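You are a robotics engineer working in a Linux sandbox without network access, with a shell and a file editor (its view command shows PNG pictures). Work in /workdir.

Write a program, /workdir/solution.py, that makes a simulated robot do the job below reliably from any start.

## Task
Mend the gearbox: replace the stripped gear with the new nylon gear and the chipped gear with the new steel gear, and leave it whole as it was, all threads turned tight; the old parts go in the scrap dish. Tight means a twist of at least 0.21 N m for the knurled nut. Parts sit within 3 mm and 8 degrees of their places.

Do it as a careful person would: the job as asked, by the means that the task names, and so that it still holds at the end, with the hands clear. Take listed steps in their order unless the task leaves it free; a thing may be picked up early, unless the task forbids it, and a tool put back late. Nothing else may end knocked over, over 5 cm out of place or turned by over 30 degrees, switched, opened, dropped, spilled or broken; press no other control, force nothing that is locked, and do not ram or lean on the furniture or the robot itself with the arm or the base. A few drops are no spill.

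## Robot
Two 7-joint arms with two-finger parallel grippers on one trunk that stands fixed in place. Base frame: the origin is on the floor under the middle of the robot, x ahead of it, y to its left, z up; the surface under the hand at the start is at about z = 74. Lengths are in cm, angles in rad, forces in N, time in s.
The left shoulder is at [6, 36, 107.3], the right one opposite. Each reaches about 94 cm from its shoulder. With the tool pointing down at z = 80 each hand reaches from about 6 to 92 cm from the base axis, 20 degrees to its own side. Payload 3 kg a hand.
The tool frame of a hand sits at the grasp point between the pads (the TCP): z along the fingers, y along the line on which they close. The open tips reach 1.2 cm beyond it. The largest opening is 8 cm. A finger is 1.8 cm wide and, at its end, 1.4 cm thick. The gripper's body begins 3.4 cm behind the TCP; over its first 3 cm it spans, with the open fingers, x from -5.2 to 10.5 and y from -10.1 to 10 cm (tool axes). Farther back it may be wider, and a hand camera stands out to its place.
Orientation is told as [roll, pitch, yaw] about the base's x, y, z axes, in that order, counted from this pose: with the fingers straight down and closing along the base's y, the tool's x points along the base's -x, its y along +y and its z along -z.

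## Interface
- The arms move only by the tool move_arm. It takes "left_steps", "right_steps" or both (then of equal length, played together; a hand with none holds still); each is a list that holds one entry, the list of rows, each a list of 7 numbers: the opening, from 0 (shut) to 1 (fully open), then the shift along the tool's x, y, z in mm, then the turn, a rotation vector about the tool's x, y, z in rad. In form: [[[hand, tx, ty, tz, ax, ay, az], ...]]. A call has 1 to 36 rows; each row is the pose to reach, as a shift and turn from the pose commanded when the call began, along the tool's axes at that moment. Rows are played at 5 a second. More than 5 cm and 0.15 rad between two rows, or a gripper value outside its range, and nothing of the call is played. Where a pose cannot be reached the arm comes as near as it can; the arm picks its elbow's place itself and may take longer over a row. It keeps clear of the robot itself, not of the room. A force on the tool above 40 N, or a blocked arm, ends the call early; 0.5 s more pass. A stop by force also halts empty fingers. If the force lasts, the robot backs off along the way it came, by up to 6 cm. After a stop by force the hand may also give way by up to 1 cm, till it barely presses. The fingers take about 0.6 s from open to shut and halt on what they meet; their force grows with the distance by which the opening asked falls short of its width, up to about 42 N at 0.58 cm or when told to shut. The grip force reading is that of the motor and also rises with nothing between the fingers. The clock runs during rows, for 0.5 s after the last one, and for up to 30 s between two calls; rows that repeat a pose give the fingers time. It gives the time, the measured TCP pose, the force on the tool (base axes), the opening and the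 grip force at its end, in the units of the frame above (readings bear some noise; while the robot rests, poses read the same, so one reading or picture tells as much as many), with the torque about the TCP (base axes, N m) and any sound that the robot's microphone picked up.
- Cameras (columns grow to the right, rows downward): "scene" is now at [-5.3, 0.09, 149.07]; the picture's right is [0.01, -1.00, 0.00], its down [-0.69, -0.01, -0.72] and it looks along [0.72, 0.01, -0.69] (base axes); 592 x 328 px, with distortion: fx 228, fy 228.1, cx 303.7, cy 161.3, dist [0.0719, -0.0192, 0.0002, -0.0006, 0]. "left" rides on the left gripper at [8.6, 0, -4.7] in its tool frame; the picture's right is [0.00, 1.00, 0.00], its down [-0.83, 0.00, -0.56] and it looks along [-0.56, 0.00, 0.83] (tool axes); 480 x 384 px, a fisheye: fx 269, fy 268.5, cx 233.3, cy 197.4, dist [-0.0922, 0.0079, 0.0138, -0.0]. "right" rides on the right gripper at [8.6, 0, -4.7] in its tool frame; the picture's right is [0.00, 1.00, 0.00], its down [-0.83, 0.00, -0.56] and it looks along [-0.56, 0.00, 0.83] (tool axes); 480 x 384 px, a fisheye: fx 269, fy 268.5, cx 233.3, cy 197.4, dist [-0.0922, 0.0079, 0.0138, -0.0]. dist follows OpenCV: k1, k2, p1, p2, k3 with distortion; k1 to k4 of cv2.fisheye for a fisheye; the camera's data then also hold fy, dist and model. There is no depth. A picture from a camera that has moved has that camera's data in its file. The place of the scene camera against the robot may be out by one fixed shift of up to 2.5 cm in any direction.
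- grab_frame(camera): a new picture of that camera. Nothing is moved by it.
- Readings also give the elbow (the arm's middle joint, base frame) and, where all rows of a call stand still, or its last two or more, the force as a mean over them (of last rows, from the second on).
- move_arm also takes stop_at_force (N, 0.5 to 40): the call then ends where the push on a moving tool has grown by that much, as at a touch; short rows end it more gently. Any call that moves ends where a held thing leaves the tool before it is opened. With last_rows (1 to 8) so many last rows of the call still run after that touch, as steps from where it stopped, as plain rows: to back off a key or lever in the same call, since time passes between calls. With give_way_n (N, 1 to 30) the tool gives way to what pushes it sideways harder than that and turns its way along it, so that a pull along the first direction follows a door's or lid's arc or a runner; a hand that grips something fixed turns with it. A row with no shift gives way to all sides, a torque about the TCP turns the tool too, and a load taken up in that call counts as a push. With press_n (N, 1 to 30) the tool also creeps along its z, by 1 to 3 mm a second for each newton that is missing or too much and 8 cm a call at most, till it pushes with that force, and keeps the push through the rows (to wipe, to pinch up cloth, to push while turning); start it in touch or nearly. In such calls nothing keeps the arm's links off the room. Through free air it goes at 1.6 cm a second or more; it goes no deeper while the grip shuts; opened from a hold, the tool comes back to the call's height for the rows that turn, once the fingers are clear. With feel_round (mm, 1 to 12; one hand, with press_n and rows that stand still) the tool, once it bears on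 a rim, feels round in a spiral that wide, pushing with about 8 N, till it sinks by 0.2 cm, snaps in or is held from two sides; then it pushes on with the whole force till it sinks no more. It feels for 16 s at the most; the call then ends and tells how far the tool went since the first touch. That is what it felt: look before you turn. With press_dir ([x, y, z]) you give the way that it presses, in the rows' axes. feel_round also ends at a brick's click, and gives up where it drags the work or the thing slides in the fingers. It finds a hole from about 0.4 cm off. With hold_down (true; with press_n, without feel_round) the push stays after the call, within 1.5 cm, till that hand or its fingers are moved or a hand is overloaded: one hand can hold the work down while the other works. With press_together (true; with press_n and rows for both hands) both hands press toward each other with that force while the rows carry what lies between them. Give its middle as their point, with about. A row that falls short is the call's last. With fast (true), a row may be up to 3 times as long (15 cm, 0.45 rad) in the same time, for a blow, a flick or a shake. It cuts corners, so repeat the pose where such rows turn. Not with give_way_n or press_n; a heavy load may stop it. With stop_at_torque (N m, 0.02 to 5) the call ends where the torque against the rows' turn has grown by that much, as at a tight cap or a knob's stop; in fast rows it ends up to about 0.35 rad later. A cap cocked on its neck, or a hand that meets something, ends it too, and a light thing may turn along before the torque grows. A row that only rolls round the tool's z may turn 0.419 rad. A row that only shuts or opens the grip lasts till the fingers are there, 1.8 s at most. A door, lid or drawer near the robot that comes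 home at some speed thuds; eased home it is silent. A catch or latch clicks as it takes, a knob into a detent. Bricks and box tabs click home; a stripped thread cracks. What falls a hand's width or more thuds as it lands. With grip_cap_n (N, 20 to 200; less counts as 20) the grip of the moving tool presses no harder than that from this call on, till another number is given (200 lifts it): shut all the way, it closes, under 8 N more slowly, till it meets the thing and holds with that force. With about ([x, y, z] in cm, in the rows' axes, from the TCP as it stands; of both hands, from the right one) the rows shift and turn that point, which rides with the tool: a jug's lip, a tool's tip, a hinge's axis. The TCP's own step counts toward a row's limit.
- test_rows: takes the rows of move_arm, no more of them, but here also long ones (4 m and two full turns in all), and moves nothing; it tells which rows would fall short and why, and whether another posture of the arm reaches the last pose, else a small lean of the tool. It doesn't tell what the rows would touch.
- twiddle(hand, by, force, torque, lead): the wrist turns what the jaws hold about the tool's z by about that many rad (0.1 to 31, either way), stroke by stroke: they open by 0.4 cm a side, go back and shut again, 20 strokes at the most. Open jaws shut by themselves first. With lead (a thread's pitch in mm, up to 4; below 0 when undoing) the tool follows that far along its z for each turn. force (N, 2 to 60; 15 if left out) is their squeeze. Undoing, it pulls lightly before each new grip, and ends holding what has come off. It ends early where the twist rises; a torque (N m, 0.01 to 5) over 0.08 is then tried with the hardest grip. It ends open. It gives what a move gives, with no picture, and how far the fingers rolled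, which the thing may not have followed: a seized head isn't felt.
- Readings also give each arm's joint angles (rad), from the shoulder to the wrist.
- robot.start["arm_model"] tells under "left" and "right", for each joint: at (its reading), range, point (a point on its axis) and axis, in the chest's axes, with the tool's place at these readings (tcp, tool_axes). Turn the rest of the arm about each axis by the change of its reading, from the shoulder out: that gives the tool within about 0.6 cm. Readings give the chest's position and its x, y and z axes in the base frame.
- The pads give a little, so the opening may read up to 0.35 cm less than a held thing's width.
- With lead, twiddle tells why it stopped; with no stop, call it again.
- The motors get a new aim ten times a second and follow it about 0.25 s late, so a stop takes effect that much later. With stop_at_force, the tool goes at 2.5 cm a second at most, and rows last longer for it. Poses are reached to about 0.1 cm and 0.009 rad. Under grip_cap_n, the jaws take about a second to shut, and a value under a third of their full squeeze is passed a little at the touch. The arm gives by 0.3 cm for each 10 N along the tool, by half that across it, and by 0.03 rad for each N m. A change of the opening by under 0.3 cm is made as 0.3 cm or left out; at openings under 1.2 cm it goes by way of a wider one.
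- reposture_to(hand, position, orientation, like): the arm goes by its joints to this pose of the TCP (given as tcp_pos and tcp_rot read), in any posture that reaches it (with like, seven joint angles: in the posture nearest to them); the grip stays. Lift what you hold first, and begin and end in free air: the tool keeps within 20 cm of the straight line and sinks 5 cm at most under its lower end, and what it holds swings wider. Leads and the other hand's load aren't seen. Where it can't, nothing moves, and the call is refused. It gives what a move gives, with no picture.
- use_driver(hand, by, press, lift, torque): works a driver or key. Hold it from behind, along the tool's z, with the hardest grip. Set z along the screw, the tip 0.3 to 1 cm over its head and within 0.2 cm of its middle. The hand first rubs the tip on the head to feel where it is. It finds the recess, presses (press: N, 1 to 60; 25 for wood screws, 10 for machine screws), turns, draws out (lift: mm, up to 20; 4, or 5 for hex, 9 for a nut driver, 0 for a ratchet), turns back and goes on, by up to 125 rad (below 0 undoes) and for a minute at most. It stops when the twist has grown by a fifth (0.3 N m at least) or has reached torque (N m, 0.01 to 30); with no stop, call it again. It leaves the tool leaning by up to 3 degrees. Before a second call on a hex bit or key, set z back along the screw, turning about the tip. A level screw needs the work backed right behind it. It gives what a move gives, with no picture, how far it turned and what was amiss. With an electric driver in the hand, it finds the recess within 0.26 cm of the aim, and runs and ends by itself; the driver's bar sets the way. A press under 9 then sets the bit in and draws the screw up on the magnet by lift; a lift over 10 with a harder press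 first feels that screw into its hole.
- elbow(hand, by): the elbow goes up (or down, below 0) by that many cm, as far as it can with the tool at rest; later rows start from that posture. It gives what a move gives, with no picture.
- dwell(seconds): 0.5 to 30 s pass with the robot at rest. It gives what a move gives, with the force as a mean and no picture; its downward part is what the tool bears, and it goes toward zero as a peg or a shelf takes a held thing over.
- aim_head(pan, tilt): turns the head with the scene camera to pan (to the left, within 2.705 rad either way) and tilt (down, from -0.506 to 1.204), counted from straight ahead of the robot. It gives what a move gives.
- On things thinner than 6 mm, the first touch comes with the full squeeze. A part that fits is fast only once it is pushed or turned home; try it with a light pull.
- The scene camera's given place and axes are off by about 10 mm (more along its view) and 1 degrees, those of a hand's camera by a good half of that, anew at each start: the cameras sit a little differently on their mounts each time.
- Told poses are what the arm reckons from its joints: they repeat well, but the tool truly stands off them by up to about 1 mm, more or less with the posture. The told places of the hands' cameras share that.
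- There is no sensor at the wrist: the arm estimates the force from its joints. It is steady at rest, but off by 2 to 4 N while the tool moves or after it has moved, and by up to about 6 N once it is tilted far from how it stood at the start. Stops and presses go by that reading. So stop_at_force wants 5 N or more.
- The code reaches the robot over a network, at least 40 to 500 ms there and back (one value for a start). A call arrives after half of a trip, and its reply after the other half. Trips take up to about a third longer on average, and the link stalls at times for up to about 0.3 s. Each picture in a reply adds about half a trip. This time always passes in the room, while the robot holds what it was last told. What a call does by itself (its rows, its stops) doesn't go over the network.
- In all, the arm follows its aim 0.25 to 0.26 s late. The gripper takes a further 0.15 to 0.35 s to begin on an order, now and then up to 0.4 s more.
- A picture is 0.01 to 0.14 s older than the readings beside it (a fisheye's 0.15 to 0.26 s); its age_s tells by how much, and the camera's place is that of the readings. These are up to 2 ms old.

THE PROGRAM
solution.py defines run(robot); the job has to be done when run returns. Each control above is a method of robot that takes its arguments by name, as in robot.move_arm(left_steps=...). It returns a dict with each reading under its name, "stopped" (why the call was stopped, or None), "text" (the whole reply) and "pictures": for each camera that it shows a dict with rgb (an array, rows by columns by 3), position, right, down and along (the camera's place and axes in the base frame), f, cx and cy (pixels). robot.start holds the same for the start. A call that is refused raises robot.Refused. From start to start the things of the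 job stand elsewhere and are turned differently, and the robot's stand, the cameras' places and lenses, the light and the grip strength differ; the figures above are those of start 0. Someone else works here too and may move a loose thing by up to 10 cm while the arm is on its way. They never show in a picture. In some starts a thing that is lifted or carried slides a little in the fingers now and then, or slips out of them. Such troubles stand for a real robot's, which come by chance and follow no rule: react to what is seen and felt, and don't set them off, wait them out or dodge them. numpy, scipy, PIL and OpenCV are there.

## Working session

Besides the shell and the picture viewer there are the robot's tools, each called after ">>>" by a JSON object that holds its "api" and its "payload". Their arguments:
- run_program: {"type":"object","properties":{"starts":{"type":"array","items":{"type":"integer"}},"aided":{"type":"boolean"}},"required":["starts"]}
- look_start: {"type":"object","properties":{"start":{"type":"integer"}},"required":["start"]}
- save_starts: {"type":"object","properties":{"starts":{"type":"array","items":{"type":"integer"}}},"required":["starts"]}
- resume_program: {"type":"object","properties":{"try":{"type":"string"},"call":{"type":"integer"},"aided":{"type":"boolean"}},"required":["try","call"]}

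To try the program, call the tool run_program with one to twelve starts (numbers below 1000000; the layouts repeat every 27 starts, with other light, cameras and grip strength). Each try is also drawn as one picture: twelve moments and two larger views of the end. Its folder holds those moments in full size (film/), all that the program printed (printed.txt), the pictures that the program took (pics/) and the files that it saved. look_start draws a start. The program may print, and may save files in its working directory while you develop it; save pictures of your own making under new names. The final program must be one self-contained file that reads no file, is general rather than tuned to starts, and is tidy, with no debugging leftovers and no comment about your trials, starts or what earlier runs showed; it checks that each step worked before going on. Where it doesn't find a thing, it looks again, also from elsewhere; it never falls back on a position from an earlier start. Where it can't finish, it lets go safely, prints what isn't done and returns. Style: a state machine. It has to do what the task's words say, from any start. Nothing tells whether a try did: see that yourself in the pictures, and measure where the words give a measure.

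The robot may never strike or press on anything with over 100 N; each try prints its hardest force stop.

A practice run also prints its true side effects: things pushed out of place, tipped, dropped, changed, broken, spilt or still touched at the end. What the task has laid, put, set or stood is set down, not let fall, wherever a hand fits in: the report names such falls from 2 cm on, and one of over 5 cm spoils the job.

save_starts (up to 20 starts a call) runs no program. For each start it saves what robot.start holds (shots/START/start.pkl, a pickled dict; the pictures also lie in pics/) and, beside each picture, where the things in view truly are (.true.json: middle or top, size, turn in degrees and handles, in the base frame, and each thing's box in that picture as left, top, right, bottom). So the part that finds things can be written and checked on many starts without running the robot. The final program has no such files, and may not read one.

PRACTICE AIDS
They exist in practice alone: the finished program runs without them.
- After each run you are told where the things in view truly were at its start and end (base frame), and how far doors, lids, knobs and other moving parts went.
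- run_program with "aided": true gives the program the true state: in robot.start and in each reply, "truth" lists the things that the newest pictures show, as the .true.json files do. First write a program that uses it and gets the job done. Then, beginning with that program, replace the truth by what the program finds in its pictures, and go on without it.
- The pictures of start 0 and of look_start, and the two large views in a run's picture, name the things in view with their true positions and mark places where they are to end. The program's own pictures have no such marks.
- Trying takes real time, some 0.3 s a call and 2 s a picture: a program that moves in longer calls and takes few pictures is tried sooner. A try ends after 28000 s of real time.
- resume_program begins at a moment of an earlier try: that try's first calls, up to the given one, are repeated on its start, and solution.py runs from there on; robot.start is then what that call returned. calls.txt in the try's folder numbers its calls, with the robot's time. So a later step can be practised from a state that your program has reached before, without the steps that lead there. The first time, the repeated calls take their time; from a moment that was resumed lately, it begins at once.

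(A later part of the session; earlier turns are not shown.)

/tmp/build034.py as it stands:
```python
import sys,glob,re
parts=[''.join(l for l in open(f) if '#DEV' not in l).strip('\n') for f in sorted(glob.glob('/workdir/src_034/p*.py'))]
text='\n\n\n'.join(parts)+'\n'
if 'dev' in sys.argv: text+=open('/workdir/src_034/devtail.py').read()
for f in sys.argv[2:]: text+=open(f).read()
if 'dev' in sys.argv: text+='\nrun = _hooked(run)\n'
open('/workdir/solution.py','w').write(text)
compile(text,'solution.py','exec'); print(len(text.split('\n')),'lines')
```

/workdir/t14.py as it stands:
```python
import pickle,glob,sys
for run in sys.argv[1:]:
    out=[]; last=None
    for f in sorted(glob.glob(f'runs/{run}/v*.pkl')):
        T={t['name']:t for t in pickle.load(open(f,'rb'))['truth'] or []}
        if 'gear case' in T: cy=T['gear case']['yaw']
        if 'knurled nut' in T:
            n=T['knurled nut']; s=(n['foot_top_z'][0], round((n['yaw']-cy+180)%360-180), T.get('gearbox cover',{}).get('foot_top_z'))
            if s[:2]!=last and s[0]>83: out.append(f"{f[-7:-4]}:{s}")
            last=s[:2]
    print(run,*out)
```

View /workdir/runs/037_start100/film.png

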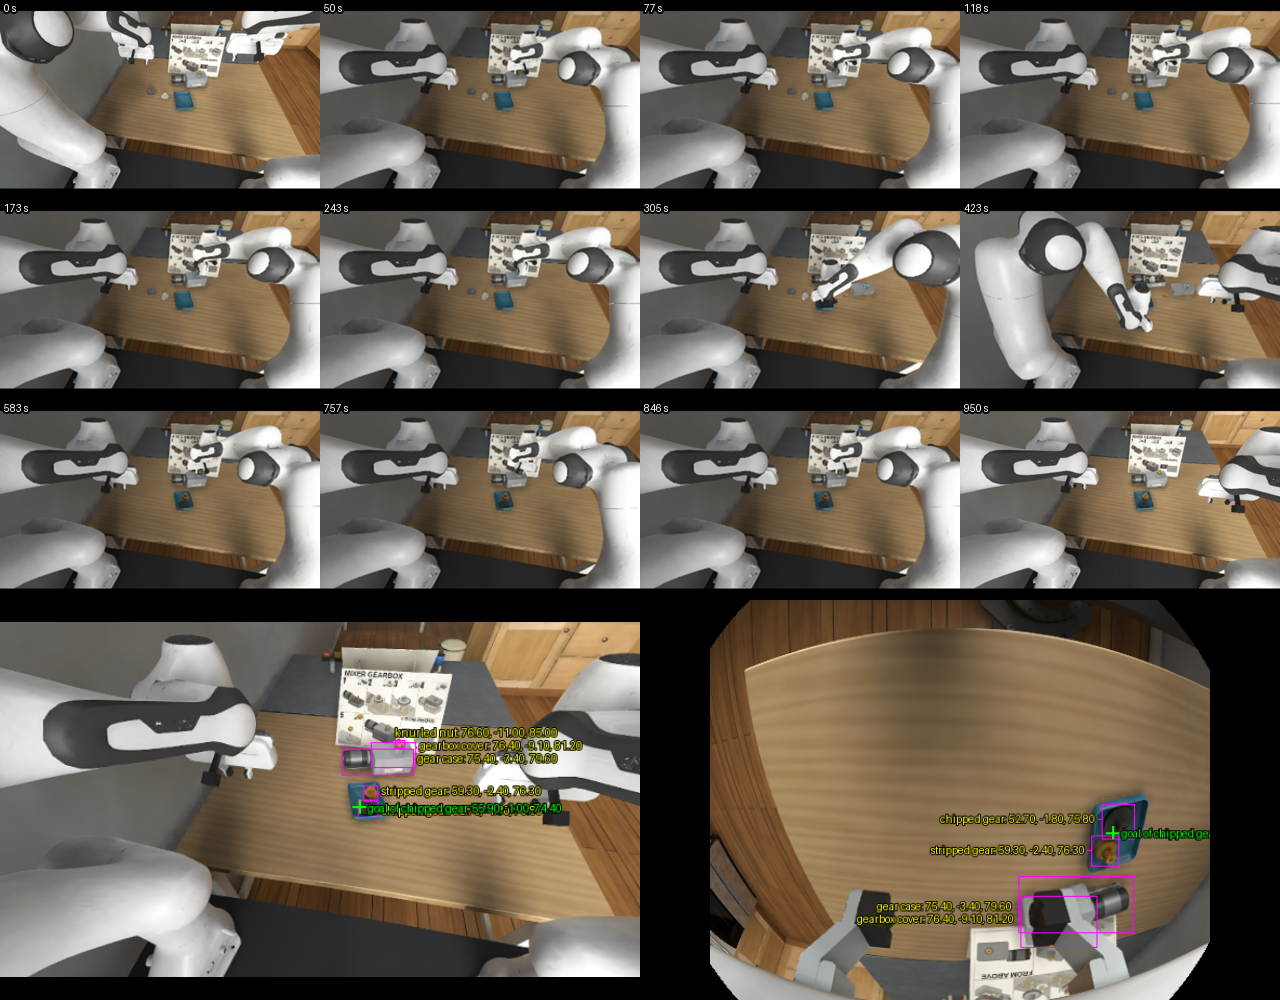

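View /workdir/runs/037_start105/film.png

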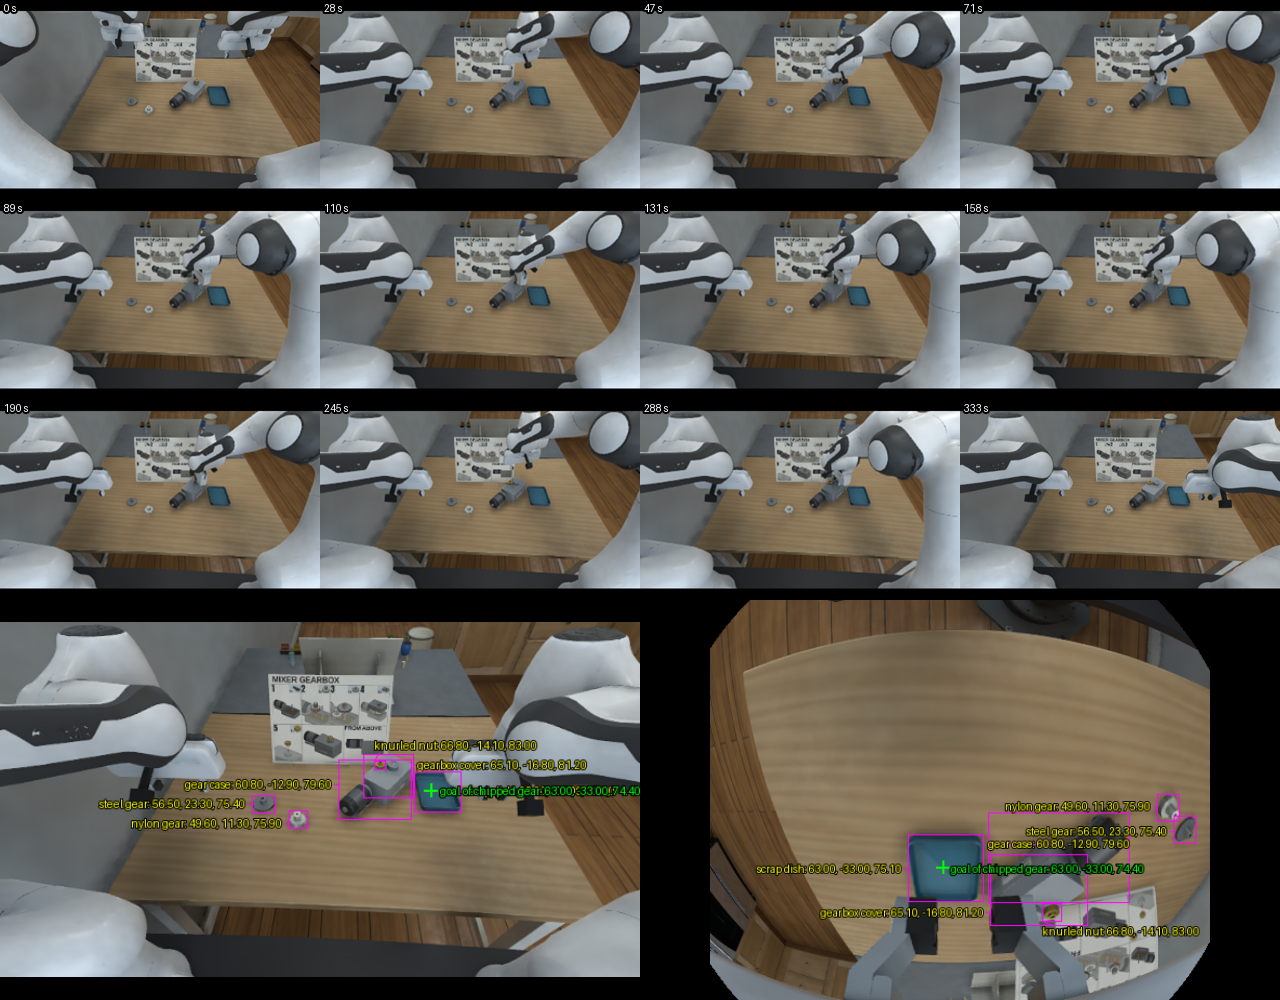

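```bash
cd /workdir; python3 /tmp/build034.py dev; cat sm.sh lg.sh lg2.sh
```

```text
1694 lines
#!/bin/bash
# summary of runs
for r in "$@"; do r=${r#runs/}; echo "== $r"; grep "SETBACK\|Traceback\|REFUSED" runs/$r/log.txt | cut -c1-200; 
echo -n " twists: "; grep "= twist" runs/$r/log.txt | awk '{printf ($2=="twist"?"%.2f ":"=> %.2f | "), $3}' | cut -c1-400; echo; echo -n " rise: "; grep "rise_on_pin" runs/$r/log.txt | awk '{printf "%.2f ", $3}'; echo -n " grip "; grep -o "g 2\.[89][0-9]* [0-9.]*" runs/$r/log.txt | awk '{s+=$3;n++} END{print s/n}'; python3 t14.py $r | sed 's/, \[78.6, 83.8\]//g'; done
#!/bin/bash
# compact log: lg.sh RUN [from-state-regex] [width]
grep -v "move {'[a-z_]*': [0-9]*} \|choose_yaw\|^ *dwell" runs/$1/log.txt | awk -v p="${2:-survey}" '$0~p{f=1} f' | sed "s/stopped in row \([0-9]*\) ([a-z]* hand): /r\1:/; s/the force on the tool changed by as much as was asked.*/force/; s/'[a-z]*_steps': //; s/stop_at_//; s/ \+/ /g; s/; the commanded.*//" | cut -c1-${3:-220}
#!/bin/bash
awk -v p="$2" '$0~p{f=1} f' runs/$1/log.txt | grep -v "picture\|choose_yaw\|> choose_turn\|> reach_for\|> lift\|= examine True\|move {'[a-z_]*': \([0-9]*\)} .*[0-9]\] $\|elbo {" | sed "s/stopped in row \([0-9]*\) ([a-z]* hand): /r\1:/; s/the force on the tool changed by as much as was asked.*/force/; s/'[a-z]*_steps': //; s/stop_at_//; s/ \+/ /g; s/; the commanded.*//; s/np.float64//; s/array//" | cut -c1-${3:-200}
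```

>>> {"api": "run_program", "payload": {"starts": [100,105], "aided": true}}

```text
start 100: the program ran to its end; ended at 1118 s after 686 calls; force stops 0; side effects: none; picture: runs/038_start100/film.png
truly, at the start (base frame, cm): gear case middle [75.4, -3.3, 79.6], turned -75.0 degrees; nylon gear middle [57.8, 12.5, 75.9], turned -54.0 degrees; steel gear middle [62.0, 24.0, 75.4], turned -90.0 degrees; gearbox cover middle [76.4, -9.0, 81.2], turned -75.0 degrees; knurled nut middle [76.6, -10.9, 84.7], turned -75.0 degrees; scrap top [55.9, -1.0, 74.4], turned 104.0 degrees; scrap dish middle [55.9, -1.0, 75.1], turned 104.0 degrees
truly, at the end (base frame, cm): gear case middle [75.5, -3.4, 79.6], turned -76.0 degrees; steel gear middle [76.6, -10.9, 80.1], turned 157.0 degrees; gearbox cover middle [76.5, -9.0, 81.2], turned -76.0 degrees; knurled nut middle [76.6, -11.0, 84.7], turned -26.0 degrees; stripped gear middle [59.7, -2.4, 76.3], turned -105.0 degrees; chipped gear middle [52.8, -1.7, 75.8], turned -13.0 degrees; scrap top [55.9, -1.0, 74.4], turned 104.0 degrees
The nut has taken a twist of 0.52 N m.
The gearbox is mended.

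start 105: the program ran to its end; ended at 737 s after 417 calls; force stops 0; side effects: none; picture: runs/038_start105/film.png
truly, at the start (base frame, cm): gear case middle [60.9, -12.8, 79.6], turned -38.0 degrees; nylon gear middle [49.6, 11.3, 75.9], turned -70.0 degrees; steel gear middle [56.5, 23.3, 75.4], turned -90.0 degrees; gearbox cover middle [65.2, -16.7, 81.2], turned -38.0 degrees; knurled nut middle [66.5, -18.1, 84.7], turned -38.0 degrees; scrap top [63.0, -33.0, 74.4], turned -90.0 degrees; scrap dish middle [63.0, -33.0, 75.1], turned -90.0 degrees; leaflet middle [86.1, 2.8, 87.3], turned -90.0 degrees
truly, at the end (base frame, cm): gear case middle [60.8, -12.9, 79.6], turned -39.0 degrees; nylon gear middle [62.8, -15.6, 78.9], turned -91.0 degrees; steel gear middle [66.3, -18.4, 80.1], turned -127.0 degrees; gearbox cover middle [65.1, -16.9, 81.2], turned -38.0 degrees; knurled nut middle [66.3, -18.3, 84.7], turned 13.0 degrees; stripped gear middle [66.2, -35.3, 76.3], turned -51.0 degrees; chipped gear middle [59.8, -33.0, 75.8], turned -46.0 degrees; scrap top [63.0, -33.0, 74.4], turned -90.0 degrees; scrap dish middle [63.0, -33.0, 75.1], turned -90.0 degrees
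The nut has taken a twist of 0.32 N m.
The gearbox is mended.
```

```bash
cd /workdir; ./sm.sh runs/038_*; ./lg.sh 038_start100 "> start_nut" 200 | grep -v "= twist " | head -150
```

```text
== 038_start100
 twists: 0.02 0.00 -0.05 0.01 0.20 0.31 0.13 0.14 0.29 0.19 0.12 0.12 0.22 => 0.09 | 0.05 0.15 0.18 0.13 0.16 0.03 0.15 0.12 0.16 0.11 -0.09 -0.02 0.14 => 0.04 | 0.10 0.19 0.11 0.17 0.10 0.11 0.15 0.12 -0.03 0.09 0.10 0.10 0.14 => 0.05 | 0.30 0.36 0.12 -0.03 0.32 -0.15 0.19 0.19 0.16 0.47 0.32 0.10 -0.05 => 0.52 | 

 rise: 0.10 0.00 -0.05 0.60 -0.10  grip 35.9827
038_start100 001:(83.8, 0) 011:(85.3, 152) 054:(87.6, 69) 055:(84.5, 71) 057:(83.8, 50)
== 038_start105
 twists: -0.14 -0.15 -0.08 -0.01 0.03 0.31 0.33 0.14 0.24 0.12 0.00 -0.17 0.01 => 0.32 | 

 rise: -0.10 -0.15 -0.10 0.65 -0.10  grip 34.0404
038_start105 001:(83.8, 0) 011:(85.3, 156) 046:(87.6, 73) 047:(84.5, 71) 049:(83.8, 52)
 > start_nut
 > look_at right gear case
 #261 picture v051 right
 = track True gear case on None [ 76.75 -10.9 74. 0. 0. -1.3 ] ERR [ 0.03 -0. 0. ] tilt 0.00 yaw 0.007 sup [0.81] 
 > pick right knurled nut
 > reach_for right knurled nut
 > look_at right knurled nut 0.32028227138756415
 #263 picture v052 right
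 = track True knurled nut on None [ 63.02 -17.04 74. 0. 0. -2.78] ERR [0.02 0.06 0. ] tilt 0.00 sup [0.84] 
 #266 525.2 move {8, 'force': 8} [63.06, -17.0, 75.54] [0.0, -0.003, 0.325] F [-0.2, 0.2, 0.8] Tz 0.33 g 4.18 0.0 E [32, -29, 126] 
 > lift right knurled nut [ 63.02 -17.04 74. 0. 0. -2.78]
 #268 picture v053 right
 #269 528.9 move {5, 'force': 25} [63.04, -17.03, 77.02] [-0.004, -0.002, 0.318] F [1.9, -0.6, -0.9] Tz 0.23 g 2.93 35.5 E [31, -29, 127] 
 > thread_on right
 > look_at right gear case 0.34094896329216845
 #271 picture v054 right
 = measure_grip None knurled nut on right [ 76.76 -10.97 87.6 -0. -0.01 -2.76] ERR [-0.04 0.03 0. ] tilt 0.00 sup [0.75] [-0.05 0. -1.55 -0. -0. -3.1 ]
 = track True gear case on None [ 76.74 -10.86 74. 0. 0. -1.3 ] ERR [0.03 0.04 0. ] tilt 0.00 yaw 0.005 sup [0.79] 
 #274 536.4 move {9, 'force': 7} [76.74, -10.83, 86.56] [-0.004, -0.005, 0.335] F [-0.2, -0.9, -0.8] Tz 0.17 g 2.93 36.0 E [34, -27, 121] r5:force
 #275 541.8 move {3, 'press_n': 8, 'feel_round': 4} [76.69, -10.89, 86.07] [0.0, -0.011, 0.335] F [1.1, 0.4, 0.9] Tz 0.28 g 2.93 36.2 E [34, -27, 121] the right tool went since the first touch: [-0.08
 = thread_on 0.01996811977497548
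 > look_at right gear case 0.34143684084236414
 #279 picture v055 right
 = track True gear case on None [ 76.67 -10.89 74. 0. 0. -1.31] ERR [-0.05 0. 0. ] tilt 0.00 yaw 0.003 sup [0.84] 
 = rise_on_pin 0.6
 = start_nut State.TIGHTEN_NUT
 > tighten_nut
 > reach_for right knurled nut
 > look_at right gear case 0.34135786933727086
 #281 picture v056 right
 = track True gear case on None [ 76.65 -10.88 74. 0. 0. -1.31] ERR [-0.07 0.02 0. ] tilt 0.00 yaw 0.001 sup [0.83] 
 #284 553.7 move {9, 'force': 8} [76.63, -10.84, 86.0] [-0.004, -0.003, 0.342] F [-0.8, 1.8, -1.0] Tz 0.09 g 4.21 0.0 E [34, -27, 121] 
 #289 567.3 move {24, 'torque': 0.33} [76.64, -10.92, 85.76] [0.002, 0.0, -1.11] F [0.9, 0.4, 1.5] Tz 0.16 g 2.9 36.0 E [33, -24, 121] 
 #294 582.6 move {24, 'torque': 0.33} [76.66, -10.93, 85.75] [0.005, 0.004, -1.112] F [1.0, 1.5, -1.4] Tz 0.17 g 2.99 36.0 E [33, -24, 121] 
 #299 594.8 move {24, 'torque': 0.33} [76.65, -10.91, 85.74] [0.004, -0.003, -1.115] F [-0.6, 0.9, 0.1] Tz 0.03 g 2.93 35.9 E [33, -24, 121] 
 #304 607.3 move {24, 'torque': 0.33} [76.61, -10.92, 85.8] [0.008, 0.007, -1.107] F [0.0, -0.6, -1.3] Tz 0.19 g 2.93 35.6 E [33, -24, 121] 
 #309 619.6 move {24, 'torque': 0.33} [76.55, -10.93, 85.71] [0.004, 0.002, -1.105] F [-0.6, 0.8, -1.1] Tz 0.11 g 2.87 36.5 E [33, -24, 121] 
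 #314 633.0 move {24, 'torque': 0.33} [76.6, -10.95, 85.73] [-0.003, 0.002, -0.332] F [-0.8, 0.8, -0.4] Tz 0.35 g 2.93 36.3 E [34, -26, 121] r18:the torque grew by the amount asked
 = twist_on_nut 0.09
 #399 736.4 move {24, 'torque': 0.33} [76.6, -10.99, 85.73] [0.002, -0.001, -1.11] F [0.1, -3.5, 0.6] Tz 0.2 g 2.87 35.5 E [33, -24, 121] 
 #404 749.0 move {24, 'torque': 0.33} [76.63, -11.03, 85.8] [0.002, 0.0, -1.115] F [-0.5, -1.3, -0.5] Tz 0.26 g 2.93 35.5 E [33, -24, 121] 
 #409 759.9 move {24, 'torque': 0.33} [76.62, -10.9, 85.79] [0.0, -0.002, 0.71] F [0.9, 0.5, 0.4] Tz 0.26 g 2.87 35.8 E [34, -28, 121] r11:the torque grew by the amount asked
 = twist_on_nut 0.03999999999999998
 #494 863.9 move {24, 'torque': 0.33} [76.64, -11.05, 85.79] [0.003, 0.007, -1.11] F [0.5, -4.2, 1.0] Tz 0.17 g 2.93 36.2 E [33, -24, 121] 
 #499 878.3 move {24, 'torque': 0.33} [76.57, -10.93, 85.8] [0.001, 0.004, -1.112] F [-5.7, -0.3, 2.5] Tz 0.13 g 2.87 35.7 E [33, -24, 121] 
 #504 890.1 move {24, 'torque': 0.33} [76.58, -10.96, 85.74] [-0.005, 0.0, 0.11] F [0.9, 1.6, 1.2] Tz 0.21 g 2.93 36.2 E [34, -27, 121] r16:the torque grew by the amount asked
 = twist_on_nut 0.04999999999999999
 #590 996.3 move {24, 'torque': 0.33} [76.62, -10.96, 85.77] [0.002, 0.007, -1.115] F [0.1, 0.6, -0.1] Tz 0.15 g 2.87 35.9 E [33, -24, 121] 
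 #595 1008.3 move {24, 'torque': 0.33} [76.68, -10.96, 85.73] [0.0, -0.017, -0.227] F [0.6, 1.7, -0.8] Tz 0.06 g 2.9 35.2 E [34, -26, 121] r18:the torque grew by the amount asked
 = twist_on_nut 0.52
 = tighten_nut State.INSPECT
 > inspect
 > look_at right gear case 0.341652795129491
 #679 picture v057 right
 = track True gear case on None [ 76.54 -10.99 74. 0. 0. -1.32] ERR [-0.04 0.03 0. ] tilt 0.00 yaw 0.004 sup [0.79] 
 = rise_on_pin -0.09999999999999999
 > look_at right scrap dish
 #681 picture v058 right
 = track True scrap dish on None [55.84 -0.99 74. 0. 0. -1.33] ERR [-0.06 0.01 0. ] tilt 0.00 yaw 3.141 sup [0.97] 
 #683 picture v059 right
 = spot True chipped gear on scrap dish [52.73 -1.67 74.4 0. 0. 0. ] ERR [-0.07 0.03 0. ] tilt 0.00 sup [0.61] 
 #685 picture v060 right
 = spot True stripped gear on scrap dish [59.67 -2.32 74.4 0. 0. 0. ] ERR [-0.03 0.08 0. ] tilt 0.00 sup [0.79] 
 = inspect State.DONE
```

```bash
cd /workdir; cat runs/037_start105/calls.txt | awk '{printf "%s:%s:%s  ", $1,$2,substr($4,1,4)} NR%10==0{print ""}'; echo; sed -n 330,465p runs/037_start100/calls.txt | awk '{printf "%s:%s:%s  ", $1,$2,substr($4,1,4)} NR%10==0{print ""}'; ls runs/037_start105/pics | head -80
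```

```text
1:2.8:move  2:4.7:move  3:4.8:grab  4:7.6:move  5:7.7:grab  6:10.5:move  7:10.6:grab  8:13.4:move  9:13.4:grab  10:28.4:move  
11:28.4:grab  12:30.0:move  13:30.1:grab  14:32.5:move  15:32.6:grab  16:36.4:move  17:36.5:grab  18:38.9:move  19:39.0:grab  20:41.4:move  
21:41.5:grab  22:43.2:move  23:44.4:move  24:45.3:move  25:47.5:move  26:48.6:move  27:50.2:move  28:51.2:move  29:52.7:move  30:58.1:move  
31:59.4:move  32:60.9:move  33:63.3:move  34:64.3:move  35:65.8:move  36:71.2:move  37:72.4:move  38:74.0:move  39:76.3:move  40:77.3:move  
41:78.9:move  42:84.2:move  43:85.4:move  44:87.0:move  45:89.3:move  46:90.3:move  47:91.8:move  48:97.2:move  49:98.4:move  50:99.8:move  
51:102.2:move  52:103.2:move  53:104.7:move  54:110.1:move  55:111.3:move  56:112.8:move  57:115.2:move  58:116.2:move  59:117.9:move  60:123.3:move  
61:124.6:move  62:126.1:move  63:128.5:move  64:129.5:move  65:131.2:move  66:136.6:move  67:137.7:move  68:139.0:move  69:141.4:move  70:142.4:move  
71:143.9:move  72:149.3:move  73:150.5:move  74:152.0:move  75:154.4:move  76:155.5:move  77:156.5:move  78:158.0:move  79:163.4:move  80:164.7:move  
81:166.2:move  82:168.6:move  83:169.6:move  84:171.3:move  85:176.7:move  86:178.0:move  87:179.5:move  88:181.9:move  89:182.9:move  90:184.4:move  
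91:189.8:move  92:191.0:move  93:192.4:move  94:194.8:move  95:195.7:move  96:196.7:move  97:198.3:move  98:203.6:move  99:204.8:move  100:206.4:move  
101:208.8:move  102:209.7:move  103:211.3:move  104:216.7:move  105:217.9:move  106:219.4:move  107:221.9:move  108:222.9:move  109:223.9:move  110:225.6:move  
111:231.0:move  112:232.2:move  113:233.7:move  114:236.1:move  115:237.1:move  116:238.8:move  117:240.4:move  118:241.6:move  119:244.8:move  120:244.8:grab  
121:246.6:move  122:247.8:move  123:250.1:move  124:251.3:move  125:252.9:move  126:253.8:move  127:254.8:move  128:256.6:move  129:258.1:move  130:259.3:move  
131:262.5:move  132:262.6:grab  133:264.3:move  134:265.5:move  135:267.8:move  136:269.0:move  137:270.6:move  138:271.5:move  139:272.5:move  140:274.3:move  
141:275.8:move  142:277.0:move  143:280.2:move  144:280.3:grab  145:282.0:move  146:283.2:move  147:285.6:move  148:286.7:move  149:288.3:move  150:289.3:move  
151:291.0:move  152:292.5:move  153:293.7:move  154:297.1:move  155:297.1:grab  156:298.9:move  157:300.1:move  158:302.4:move  159:303.6:move  160:305.2:move  
161:306.1:move  162:307.9:move  163:309.5:move  164:310.6:move  165:313.8:move  166:313.9:grab  167:315.6:move  168:316.8:move  169:319.2:move  170:320.4:move  
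171:321.9:move  172:322.9:move  173:324.9:move  174:326.4:move  175:327.6:move  176:331.5:move  177:332.5:elbo  
330:614.3:dwel  331:615.5:dwel  332:616.7:dwel  333:617.5:move  334:618.7:dwel  335:619.9:dwel  336:621.1:dwel  337:622.2:dwel  338:623.4:dwel  339:624.3:move  
340:625.5:dwel  341:626.6:dwel  342:627.8:dwel  343:629.0:dwel  344:630.2:dwel  345:631.1:move  346:632.2:dwel  347:633.4:dwel  348:634.6:dwel  349:635.8:dwel  
350:636.9:dwel  351:637.8:move  352:639.0:dwel  353:640.2:dwel  354:641.3:dwel  355:642.5:dwel  356:643.7:dwel  357:644.6:move  358:645.8:dwel  359:647.0:dwel  
360:648.2:dwel  361:649.4:dwel  362:650.5:dwel  363:651.4:move  364:652.6:dwel  365:653.8:dwel  366:654.9:dwel  367:656.1:dwel  368:657.3:dwel  369:658.1:move  
370:659.3:dwel  371:660.5:dwel  372:661.7:dwel  373:662.8:dwel  374:664.0:dwel  375:665.5:move  376:666.6:dwel  377:667.8:dwel  378:669.0:dwel  379:670.3:move  
380:672.4:move  381:673.4:move  382:675.3:move  383:682.5:move  384:684.2:move  385:685.7:move  386:686.8:move  387:688.4:move  388:689.3:move  389:690.5:dwel  
390:691.7:dwel  391:692.8:dwel  392:694.0:dwel  393:695.2:dwel  394:696.1:move  395:697.2:dwel  396:698.4:dwel  397:699.6:dwel  398:700.8:dwel  399:701.9:dwel  
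400:702.8:move  401:704.0:dwel  402:705.2:dwel  403:706.3:dwel  404:707.5:dwel  405:708.7:dwel  406:709.6:move  407:710.7:dwel  408:711.9:dwel  409:713.1:dwel  
410:714.2:dwel  411:715.4:dwel  412:716.3:move  413:717.5:dwel  414:718.7:dwel  415:719.8:dwel  416:721.0:dwel  417:722.2:dwel  418:723.1:move  419:724.2:dwel  
420:725.4:dwel  421:726.6:dwel  422:727.8:dwel  423:728.9:dwel  424:729.8:move  425:731.0:dwel  426:732.1:dwel  427:733.3:dwel  428:734.5:dwel  429:735.7:dwel  
430:736.5:move  431:737.7:dwel  432:738.9:dwel  433:740.1:dwel  434:741.2:dwel  435:742.4:dwel  436:743.3:move  437:744.5:dwel  438:745.6:dwel  439:746.8:dwel  
440:748.0:dwel  441:749.1:dwel  442:750.0:move  443:751.2:dwel  444:752.4:dwel  445:753.5:dwel  446:754.7:dwel  447:755.9:dwel  448:756.8:move  449:757.9:dwel  
450:759.1:dwel  451:760.3:dwel  452:761.5:dwel  453:762.6:dwel  454:763.5:move  455:764.7:dwel  456:765.9:dwel  457:767.0:dwel  458:768.2:dwel  459:769.4:dwel  
460:771.3:move  461:772.4:dwel  462:773.6:dwel  463:774.8:dwel  464:776.0:move  465:778.1:move  000_left.json
000_left.png
000_right.json
000_right.png
000_scene.json
000_scene.png
003_left.json
003_left.png
006_left.json
006_left.png
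008_right.json
008_right.png
011_right.json
011_right.png
014_right.json
014_right.png
016_right.json
016_right.png
018_right.json
018_right.png
021_right.json
021_right.png
023_right.json
023_right.png
025_right.json
025_right.png
149_right.json
149_right.png
162_right.json
162_right.png
175_right.json
175_right.png
187_right.json
187_right.png
199_right.json
199_right.png
```

```bash
cd /workdir; ./lg.sh 038_start105 "> remove_nut" 190 | head -60; echo; awk '/> tighten_nut/{f=1} f' runs/038_start100/log.txt | grep "move {'right_steps': 1}\|= twist" | sed "s/ \+/ /g" | cut -c1-150 | head -110
```

```text
 > remove_nut
 > reach_for right knurled nut
 > look_at right gear case 0.2930626480381846
 #11 picture v005 right
 = track True gear case on None [ 66.62 -17.67 74. 0. 0. -0.65] ERR [0.17 0.46 0. ] tilt 0.00 yaw 0.010 sup [0.81] 
 > calibrate_on right gear case
 #13 picture v006 right
 #15 picture v007 right
 #17 picture v008 right
 #19 picture v009 right
 = calibrate_on None gear case on None [ 66.48 -18.14 74. 0. 0. -0.66] ERR [ 0.04 -0. 0. ] tilt 0.00 yaw 0.001 sup [] [-0.43 -0.12 -0.29 -0. -0.19 0.8 ]
 #21 picture v010 right
 = track True gear case on None [ 66.43 -18.17 74. 0. 0. -0.66] ERR [-0.01 -0.03 0. ] tilt 0.00 yaw 0.001 sup [0.85] 
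 #24 49.6 move {9, 'force': 8} [66.44, -18.18, 85.26] [0.003, 0.002, 0.286] F [0.0, 0.1, 0.9] Tz 0.1 g 4.2 0.0 E [29, -31, 130] 
 #30 61.4 move {3, 'force': 8} [66.42, -18.12, 85.9] [0.0, -0.004, 1.737] F [0.8, -0.6, -0.2] Tz 0.12 g 2.92 33.8 E [30, -34, 130] r3:force
 #36 74.2 move {3, 'force': 8} [66.45, -18.22, 85.95] [0.002, -0.002, 1.737] F [-0.1, -0.4, -0.6] Tz -0.1 g 2.86 34.2 E [29, -34, 130] r3:force
 #42 87.3 move {3, 'force': 8} [66.43, -18.25, 85.92] [0.005, -0.002, 1.743] F [-1.0, -1.4, 0.3] Tz -0.03 g 2.92 33.5 E [30, -34, 130] r3:force
 #49 101.4 move {3, 'force': 8} [66.43, -18.29, 85.87] [0.007, 0.0, 1.742] F [-2.5, -2.6, 0.4] Tz 0.08 g 2.87 33.4 E [30, -34, 130] r3:force
 #55 114.5 move {3, 'force': 8} [66.42, -18.27, 85.92] [-0.002, -0.003, 1.74] F [-2.2, -1.2, -0.3] Tz 0.01 g 2.94 34.5 E [29, -34, 130] r3:force
 #61 127.5 move {3, 'force': 8} [66.42, -18.26, 85.93] [0.002, 0.011, 1.733] F [-0.6, -0.1, -1.1] Tz 0.07 g 2.87 33.4 E [29, -34, 130] r3:force
 #67 140.7 move {3, 'force': 8} [66.43, -18.33, 85.91] [-0.002, 0.002, 1.738] F [-0.4, -2.3, -0.3] Tz 0.02 g 2.94 34.0 E [29, -34, 130] r3:force
 #73 153.7 move {3, 'force': 8} [66.42, -18.28, 85.92] [0.004, 0.0, 1.738] F [-0.5, -3.3, 1.3] Tz 0.03 g 2.87 34.2 E [30, -34, 130] r3:force
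 #79 166.7 move {3, 'force': 8} [66.43, -18.28, 85.88] [0.004, 0.002, 1.745] F [-1.2, -2.2, -0.2] Tz 0.03 g 2.94 34.0 E [30, -34, 130] r3:force
 #85 179.8 move {3, 'force': 8} [66.42, -18.26, 85.91] [0.005, 0.007, 1.745] F [-0.3, 0.8, -1.3] Tz 0.06 g 2.87 33.5 E [29, -34, 130] r3:force
 #91 192.9 move {3, 'force': 8} [66.42, -18.29, 85.91] [-0.007, 0.007, 1.736] F [-2.2, -2.0, -0.4] Tz -0.03 g 2.94 34.1 E [29, -34, 130] r3:force
 #98 207.1 move {3, 'force': 8} [66.41, -18.27, 85.89] [-0.005, 0.003, 1.742] F [-1.6, -3.5, 1.6] Tz -0.08 g 2.87 32.6 E [29, -34, 130] r3:force
 #104 220.3 move {3, 'force': 8} [66.41, -18.35, 85.89] [-0.009, 0.002, 1.739] F [-2.1, -2.7, -1.3] Tz -0.01 g 2.99 33.5 E [29, -34, 130] r3:force
 #110 233.4 move {3, 'force': 8} [66.43, -18.19, 86.66] [0.01, 0.003, 1.74] F [-1.2, -0.6, -2.0] Tz -0.13 g 2.94 33.8 E [29, -34, 130] 
 > lift right knurled nut [ 66.43 -18.17 85.2 0. 0. -0.66]
 #111 picture v011 right
 #112 235.1 move {5, 'force': 25} [66.39, -18.13, 88.14] [0.01, 0.003, 1.74] F [-0.8, 1.0, -1.8] Tz -0.14 g 2.94 34.1 E [29, -34, 131] 
 = free_spot [ 48. -21. 74. 0. 0. -0.66]
 > set_down right [ 48. -21. 74. 0. 0. -0.66] None
 #114 picture v012 right
 = measure_grip None knurled nut on right [ 47.99 -21.03 77. 0. 0. -2.06] ERR [-0.01 -0.03 -0.1 ] tilt 0.00 sup [0.4] [ 0.03 0. -1.46 0.01 -0. -2.4 ]
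 #116 241.8 move {7, 'force': 6} [47.98, -20.89, 75.35] [0.008, 0.002, 0.34] F [-0.9, -0.2, 1.7] Tz 0.06 g 2.94 33.6 E [26, -31, 132] r6:force
 = remove_nut State.REMOVE_COVER
 > remove_cover
 > pick right cover
 > reach_for right cover
 > look_at right gear case 0.8994795887102116
 #120 picture v013 right
 = track True gear case on None [ 66.4 -18.25 74. 0. 0. -0.66] ERR [-0.04 -0.01 0. ] tilt 0.00 yaw -0.001 sup [0.84] 
 #123 253.7 move {8, 'force': 8} [66.37, -18.32, 83.45] [-0.007, 0.003, 0.897] F [-0.9, 0.1, 1.8] Tz 0.16 g 4.79 0.1 E [30, -32, 129] 
 > lift right cover [ 66.4 -18.25 78.6 0. 0. -0.66]
 #125 picture v014 right
 #126 260.8 move {24, 'force': 25} [66.39, -18.37, 90.45] [-0.009, 0.003, 0.897] F [-0.4, 0.8, -5.1] Tz -0.1 g 3.59 34.0 E [27, -32, 132] 
 = free_spot [ 39.31 -12.41 74. 0. 0. -0.66]
 > set_down right [ 39.31 -12.41 74. 0. 0. -0.66] None
 #128 picture v015 right
 = measure_grip None cover on right [ 39.2 -12.44 77.17 0. 0.01 -0.66] ERR [ 0.08 -0.04 0.07] tilt 0.00 yaw 0.006 sup [0.74] [ 0.09 0. -4.85 0. 0.01 -1.56]
 #130 267.9 move {7, 'force': 6} [39.28, -12.44, 78.87] [-0.005, 0.002, 0.896] F [-1.3, 0.5, -3.7] Tz 0.12 g 3.59 34.1 E [21, -29, 136] r6:force
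 = remove_cover State.SCRAP_CHIPPED_GEAR
 > scrap_chipped_gear
 > pick right chipped gear
 > reach_for right chipped gear
 > look_at right gear case 0.19835653460108477
 #134 picture v016 right
 = track True gear case on None [ 66.33 -18.31 74. 0. 0. -0.67] ERR [-0.11 -0.08 0. ] tilt 0.00 yaw -0.009 sup [0.93] 
 #137 279.6 move {6, 'force': 8} [66.35, -18.34, 81.92] [0.002, 0.0, 0.196] F [-0.6, 1.8, 0.7] Tz 0.2 g 3.42 0.1 E [30, -31, 129] 

 #319 639.2 move {'right_steps': 1} [76.7, -10.92, 85.87] [0.002, 0.0, 0.277] F [1.1, -2.2, -0.3] Tz 0.02 g 2.87 35.5 E [34, -27, 121] 
 = twist 0.02
 #325 645.9 move {'right_steps': 1} [76.7, -10.92, 85.87] [0.002, 0.0, 0.224] F [0.8, -2.3, 0.6] Tz -0.01 g 2.87 36.0 E [34, -27, 121] 
 = twist 0.0
 #331 652.6 move {'right_steps': 1} [76.7, -10.93, 85.87] [0.002, 0.0, 0.162] F [0.8, -2.3, 0.2] Tz -0.06 g 2.87 35.9 E [34, -27, 121] 
 = twist -0.05
 #337 659.4 move {'right_steps': 1} [76.7, -10.94, 85.87] [0.002, 0.0, 0.1] F [0.8, -2.0, -0.6] Tz -0.01 g 2.87 36.0 E [34, -27, 121] 
 = twist 0.01
 #343 666.1 move {'right_steps': 1} [76.7, -10.94, 85.87] [0.0, 0.0, 0.042] F [0.8, -1.5, 0.6] Tz 0.2 g 2.87 36.4 E [34, -26, 121] 
 = twist 0.2
 #349 672.9 move {'right_steps': 1} [76.7, -10.95, 85.87] [0.0, -0.002, -0.021] F [0.4, -0.9, 0.6] Tz 0.3 g 2.87 35.8 E [34, -26, 121] 
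 = twist 0.31
 #355 679.6 move {'right_steps': 1} [76.7, -10.95, 85.87] [0.0, -0.002, -0.078] F [0.2, -0.6, 0.5] Tz 0.12 g 2.87 36.3 E [34, -26, 121] 
 = twist 0.13
 #361 686.4 move {'right_steps': 1} [76.7, -10.96, 85.86] [0.0, -0.002, -0.14] F [-0.1, -0.1, 1.2] Tz 0.14 g 2.87 36.1 E [34, -26, 121] 
 = twist 0.14
 #367 693.1 move {'right_steps': 1} [76.7, -10.98, 85.86] [0.002, -0.002, -0.202] F [1.1, -1.0, 1.8] Tz 0.3 g 2.87 36.1 E [34, -26, 121] 
 = twist 0.29
 #373 699.9 move {'right_steps': 1} [76.7, -10.99, 85.86] [0.002, -0.002, -0.264] F [0.1, -1.2, 1.0] Tz 0.19 g 2.87 36.4 E [34, -26, 121] 
 = twist 0.19
 #379 706.6 move {'right_steps': 1} [76.7, -10.99, 85.86] [0.002, -0.002, -0.321] F [0.6, -1.8, 0.7] Tz 0.13 g 2.87 35.7 E [34, -26, 121] 
 = twist 0.12
 #385 713.4 move {'right_steps': 1} [76.69, -11.0, 85.86] [0.001, -0.002, -0.384] F [1.4, -2.5, 1.4] Tz 0.12 g 2.87 35.3 E [34, -26, 121] 
 = twist 0.12
 = twist 0.22
 = twist_on_nut 0.09
 #414 766.4 move {'right_steps': 1} [76.7, -10.89, 85.91] [0.002, 0.0, 0.292] F [1.6, -0.4, -1.0] Tz 0.05 g 2.93 36.0 E [34, -27, 121] 
 = twist 0.05
 #420 773.2 move {'right_steps': 1} [76.7, -10.9, 85.91] [0.002, 0.0, 0.227] F [0.7, -2.7, 0.2] Tz 0.14 g 2.93 36.4 E [34, -27, 121] 
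 = twist 0.15
 #426 779.9 move {'right_steps': 1} [76.7, -10.91, 85.91] [0.002, 0.0, 0.166] F [0.4, -2.2, 0.2] Tz 0.18 g 2.93 36.0 E [34, -27, 121] 
 = twist 0.18
 #432 786.7 move {'right_steps': 1} [76.7, -10.91, 85.91] [0.002, 0.0, 0.11] F [1.7, -1.7, -0.3] Tz 0.14 g 2.93 36.7 E [34, -27, 121] 
 = twist 0.13
 #438 793.4 move {'right_steps': 1} [76.7, -10.92, 85.9] [0.002, 0.0, 0.047] F [2.1, -2.2, -1.1] Tz 0.17 g 2.93 35.8 E [34, -26, 121] 
 = twist 0.16
 #444 800.2 move {'right_steps': 1} [76.7, -10.93, 85.9] [0.002, 0.0, -0.016] F [0.7, -2.0, -0.1] Tz 0.03 g 2.93 36.0 E [34, -26, 121] 
 = twist 0.03
 #450 806.9 move {'right_steps': 1} [76.7, -10.94, 85.9] [0.002, 0.0, -0.075] F [0.7, -1.4, -0.6] Tz 0.14 g 2.93 36.2 E [34, -26, 121] 
 = twist 0.15
 #456 813.6 move {'right_steps': 1} [76.7, -10.94, 85.9] [0.0, 0.0, -0.129] F [0.4, -3.5, 0.2] Tz 0.12 g 2.93 35.6 E [34, -26, 121] 
 = twist 0.12
 #462 820.4 move {'right_steps': 1} [76.71, -10.96, 85.89] [0.0, 0.0, -0.194] F [0.7, -2.1, 0.2] Tz 0.17 g 2.93 36.0 E [34, -26, 121] 
 = twist 0.16
 #468 827.2 move {'right_steps': 1} [76.71, -10.97, 85.89] [0.0, 0.0, -0.251] F [0.3, -2.0, 0.6] Tz 0.12 g 2.93 36.3 E [34, -26, 121] 
 = twist 0.11
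 #474 833.9 move {'right_steps': 1} [76.71, -10.97, 85.89] [0.0, 0.0, -0.31] F [-0.2, -2.1, 0.8] Tz -0.08 g 2.93 35.6 E [34, -26, 121] 
 = twist -0.09
 #480 840.7 move {'right_steps': 1} [76.7, -10.98, 85.88] [0.0, 0.0, -0.373] F [0.7, -1.4, 0.1] Tz -0.02 g 2.93 35.8 E [34, -26, 121] 
 = twist -0.02
 = twist 0.14
 = twist_on_nut 0.03999999999999998
 #509 896.6 move {'right_steps': 1} [76.66, -10.93, 85.91] [0.002, -0.003, 0.283] F [-1.4, -0.1, 0.8] Tz 0.1 g 2.87 35.6 E [34, -27, 121] 
 = twist 0.1
 #515 903.4 move {'right_steps': 1} [76.66, -10.93, 85.9] [0.001, -0.003, 0.218] F [-1.2, 0.6, 0.3] Tz 0.21 g 2.87 36.1 E [34, -27, 121] 
 = twist 0.19
 #521 910.1 move {'right_steps': 1} [76.66, -10.93, 85.9] [0.002, -0.003, 0.162] F [-0.8, 1.5, 0.7] Tz 0.11 g 2.87 35.8 E [34, -27, 121] 
 = twist 0.11
 #527 916.9 move {'right_steps': 1} [76.66, -10.94, 85.9] [0.002, -0.003, 0.105] F [-0.4, 1.6, 0.8] Tz 0.18 g 2.87 36.2 E [34, -27, 121] 
 = twist 0.17
 #533 923.6 move {'right_steps': 1} [76.66, -10.94, 85.9] [0.002, -0.003, 0.04] F [1.9, -0.4, 0.0] Tz 0.12 g 2.87 35.9 E [34, -26, 121] 
 = twist 0.1
 #539 930.4 move {'right_steps': 1} [76.66, -10.95, 85.9] [0.002, -0.003, -0.016] F [1.4, -0.4, 0.2] Tz 0.13 g 2.87 35.8 E [34, -26, 121] 
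 = twist 0.11
 #545 937.1 move {'right_steps': 1} [76.66, -10.95, 85.9] [0.002, -0.002, -0.08] F [-0.4, -2.1, 0.2] Tz 0.14 g 2.87 35.8 E [34, -26, 121] 
 = twist 0.15
 #551 943.9 move {'right_steps': 1} [76.66, -10.95, 85.9] [0.002, -0.002, -0.136] F [0.5, -2.7, -0.3] Tz 0.12 g 2.87 35.8 E [34, -26, 121] 
 = twist 0.12
 #557 950.6 move {'right_steps': 1} [76.66, -10.96, 85.89] [0.002, -0.002, -0.199] F [0.3, -3.9, -0.6] Tz -0.02 g 2.87 35.8 E [34, -26, 121] 
 = twist -0.03
 #563 957.4 move {'right_steps': 1} [76.66, -10.96, 85.89] [0.002, -0.001, -0.258] F [0.0, -3.8, -1.5] Tz 0.09 g 2.87 36.8 E [34, -26, 121] 
 = twist 0.09
 #569 964.1 move {'right_steps': 1} [76.66, -10.96, 85.89] [0.002, -0.002, -0.321] F [0.6, -3.5, -2.1] Tz 0.11 g 2.87 36.0 E [34, -26, 121] 
 = twist 0.1
 #575 970.8 move {'right_steps': 1} [76.66, -10.97, 85.89] [0.002, -0.002, -0.38] F [1.6, -3.1, -1.4] Tz 0.1 g 2.87 36.2 E [34, -26, 121] 
 = twist 0.1
 = twist 0.14
 = twist_on_nut 0.04999999999999999
 #600 1015.0 move {'right_steps': 1} [76.69, -10.89, 85.83] [0.0, -0.005, 0.293] F [2.4, -1.4, -0.3] Tz 0.63 g 2.9 35.6 E [34, -27, 121] 
 = twist 0.3
 #606 1021.8 move {'right_steps': 1} [76.71, -10.9, 85.83] [-0.002, 0.002, 0.229] F [3.3, -2.1, -0.2] Tz 0.53 g 2.93 35.7 E [34, -27, 121] 
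 = twist 0.36
 #612 1028.5 move {'right_steps': 1} [76.73, -10.87, 85.84] [-0.002, 0.002, 0.167] F [1.5, -2.4, 0.7] Tz 0.49 g 2.93 36.5 E [34, -27, 121] 
 = twist 0.12
 #618 1035.3 move {'right_steps': 1} [76.66, -10.9, 85.83] [-0.003, 0.002, 0.108] F [0.0, -3.4, 1.6] Tz 0.29 g 2.93 35.7 E [34, -26, 121] 
 = twist -0.03
 #624 1042.0 move {'right_steps': 1} [76.69, -10.9, 85.83] [-0.005, 0.002, 0.051] F [1.6, -3.6, 0.8] Tz 0.34 g 2.93 36.3 E [34, -26, 121] 
 = twist 0.32
 #630 1048.8 move {'right_steps': 1} [76.75, -10.92, 85.85] [-0.001, 0.0, -0.016] F [4.2, -2.8, 0.7] Tz 0.13 g 2.9 36.3 E [34, -26, 121] 
 = twist -0.15
 #636 1055.5 move {'right_steps': 1} [76.74, -10.92, 85.86] [-0.004, 0.0, -0.075] F [0.6, -3.8, 1.9] Tz 0.26 g 2.87 35.9 E [34, -26, 121] 
 = twist 0.19
 #642 1062.4 move {'right_steps': 1} [76.75, -10.93, 85.85] [-0.002, 0.0, -0.127] F [5.6, -3.1, 2.2] Tz 0.5 g 2.87 35.5 E [34, -26, 121] 
 = twist 0.19
 #648 1069.1 move {'right_steps': 1} [76.74, -10.94, 85.86] [-0.004, 0.0, -0.183] F [0.4, -4.8, 1.6] Tz 0.61 g 2.87 36.2 E [34, -26, 121] 
 = twist 0.16
 #654 1075.8 move {'right_steps': 1} [76.73, -10.94, 85.86] [-0.005, 0.0, -0.241] F [0.1, -3.5, 1.6] Tz 0.68 g 2.87 36.0 E [34, -26, 121] 
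 = twist 0.47
 #660 1082.6 move {'right_steps': 1} [76.71, -10.95, 85.86] [-0.002, 0.002, -0.309] F [-1.5, -4.3, 1.9] Tz 0.47 g 2.9 36.1 E [34, -26, 121] 
 = twist 0.32
 #666 1089.3 move {'right_steps': 1} [76.68, -10.97, 85.87] [-0.004, 0.002, -0.368] F [-0.9, -4.3, 1.9] Tz 0.38 g 2.93 36.1 E [34, -26, 121] 
 = twist 0.1
 = twist -0.05
 = twist_on_nut 0.52
```

```bash
cd /workdir; cat exp_head.py; cat e9.py | head -60; cat t14.py; ls runs/037_start105/film
```

```text
def rep(tag, r, h):
    s = h.side
    print(tag, 'pos', r[s+'_tcp_pos'], 'rot', r[s+'_tcp_rot'], 'F', r[s+'_ft_force'], 'T', r[s+'_ft_torque'], 'g', r[s+'_finger_gap'], r[s+'_finger_force'], 'j7', r[s+'_joint angles'][6], (r.get('stopped') or '')[:60], *[l for l in r['text'].split('\n') if 'sound' in l.lower() or 'hear' in l.lower()])
def tru(robot, h, names=('knurled nut', 'gear case')):
    r = robot.grab_frame(camera=h.side)
    print('    truth', [(t['name'][:4], t['centre'], t['yaw'], t['tilt']) for t in r['truth'] if t['name'] in names])
def rows(h, poses, openings=None):
    axes = turn_of(h.pose) @ FINGERS_DOWN
    return [[(h.opening if openings is None else openings[i]) / 8, *(10 * (p[:3] - h.pose[:3]) @ axes).tolist(), *Rotation.from_matrix(axes.T @ turn_of(p) @ FINGERS_DOWN).as_rotvec().tolist()] for i, p in enumerate(poses)]
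def mv(h, rws, **k):
    return h._call(h.robot.move_arm, **{h.side + '_steps': [rws]}, **k)

def run(robot):
    """Practice: open the fingers while a part is carried away from its pin, and see how it lands."""
    job = Job(robot); H = job.handler; sc = job.scene
    rng = np.random.default_rng(int(robot.start['left_tcp_pos'][0] * 100))
    job.survey()
    def drop(hand):
        part = hand.load; start = hand.pose.copy()
        goal = H.free_spot(part, [hand]) if part in (sc.nut, sc.cover) else sc.dish.pose
        aim = upright(*goal[:2], TABLE + 8, hand.pose[5]); d = rng.uniform(1.0, 7.0)
        got = []
        f = hand.follow; hand.follow = lambda w, shift=3: got.extend(w); H.travel(hand, aim); hand.follow = f
        poses = [hand.pose]
        for w in got:
            if np.abs(w - poses[-1]).max() > 0.001: poses += steps_between(poses[-1], w, 3.0)
        poses = poses[1:]
        k = max(0, next(i for i, p in enumerate(poses) if apart(p, start) > d) - 2)
        poses = poses[:k + 5]
        hand.load = None
        mv(hand, rows(hand, poses, [0.0 if i < k else hand.gap + 1 for i in range(len(poses))]))
        hand.opening = 8.0; part.rest_on(None, upright(*hand.pose[:2], TABLE, part.pose[5] if 0 else 0)); robot.dwell(seconds=2)
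        ks = []
        for turn in (0.0, 0.9, -0.9):
            H.travel(hand, H.viewpoint(hand, sc.case.pose, 22.0, hand.bearing(sc.case.pose) + turn)); hand.picture(); ks.append(_S['pic'])
        t = _S['truth'].get(_NAMES.get(part.name, part.name))
        loc = to_local(sc.case.pose, np.array(t['centre'], float))
        print('DROP', part.name, 'd %.1f' % d, 'dir', to_local(sc.case.pose, goal[:3])[:2].round(0), 'at', loc.round(1), 'tilt', t['tilt'], ks[0])
        return loc, t
    which = [sc.cover, sc.chipped, sc.stripped][int(robot.start['left_tcp_pos'][1] * 100) % 3]
    job.remove_nut()
    if which is sc.cover:
        drop(H.fetch(sc.cover, None)); return
    job.remove_cover()
    if which is sc.chipped:
        hand = H.use(H.nearest_hand(sc.case.pose)); H.pick(hand, sc.chipped); loc, t = drop(hand)
        if plan_distance(housing(0, 1), loc) < 1: return
        sc.chipped.rest_on(None, upright(*t['centre'][:2], TABLE))
    else: job.scrap_chipped_gear()
    hand = H.use(H.nearest_hand(sc.case.pose)); H.pick(hand, sc.stripped); drop(hand)
import pickle,glob,sys
for run in sys.argv[1:]:
    out=[]; last=None
    for f in sorted(glob.glob(f'runs/{run}/v*.pkl')):
        T={t['name']:t for t in pickle.load(open(f,'rb'))['truth'] or []}
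        if 'gear case' in T: cy=T['gear case']['yaw']
        if 'knurled nut' in T:
            n=T['knurled nut']; s=(n['foot_top_z'][0], round((n['yaw']-cy+180)%360-180), T.get('gearbox cover',{}).get('foot_top_z'))
            if s[:2]!=last and s[0]>83: out.append(f"{f[-7:-4]}:{s}")
            last=s[:2]
    print(run,*out)
00_0s.png
01_28s.png
02_47s.png
03_71s.png
04_89s.png
05_110s.png
06_131s.png
07_158s.png
08_190s.png
09_245s.png
10_288s.png
11_333s.png
```

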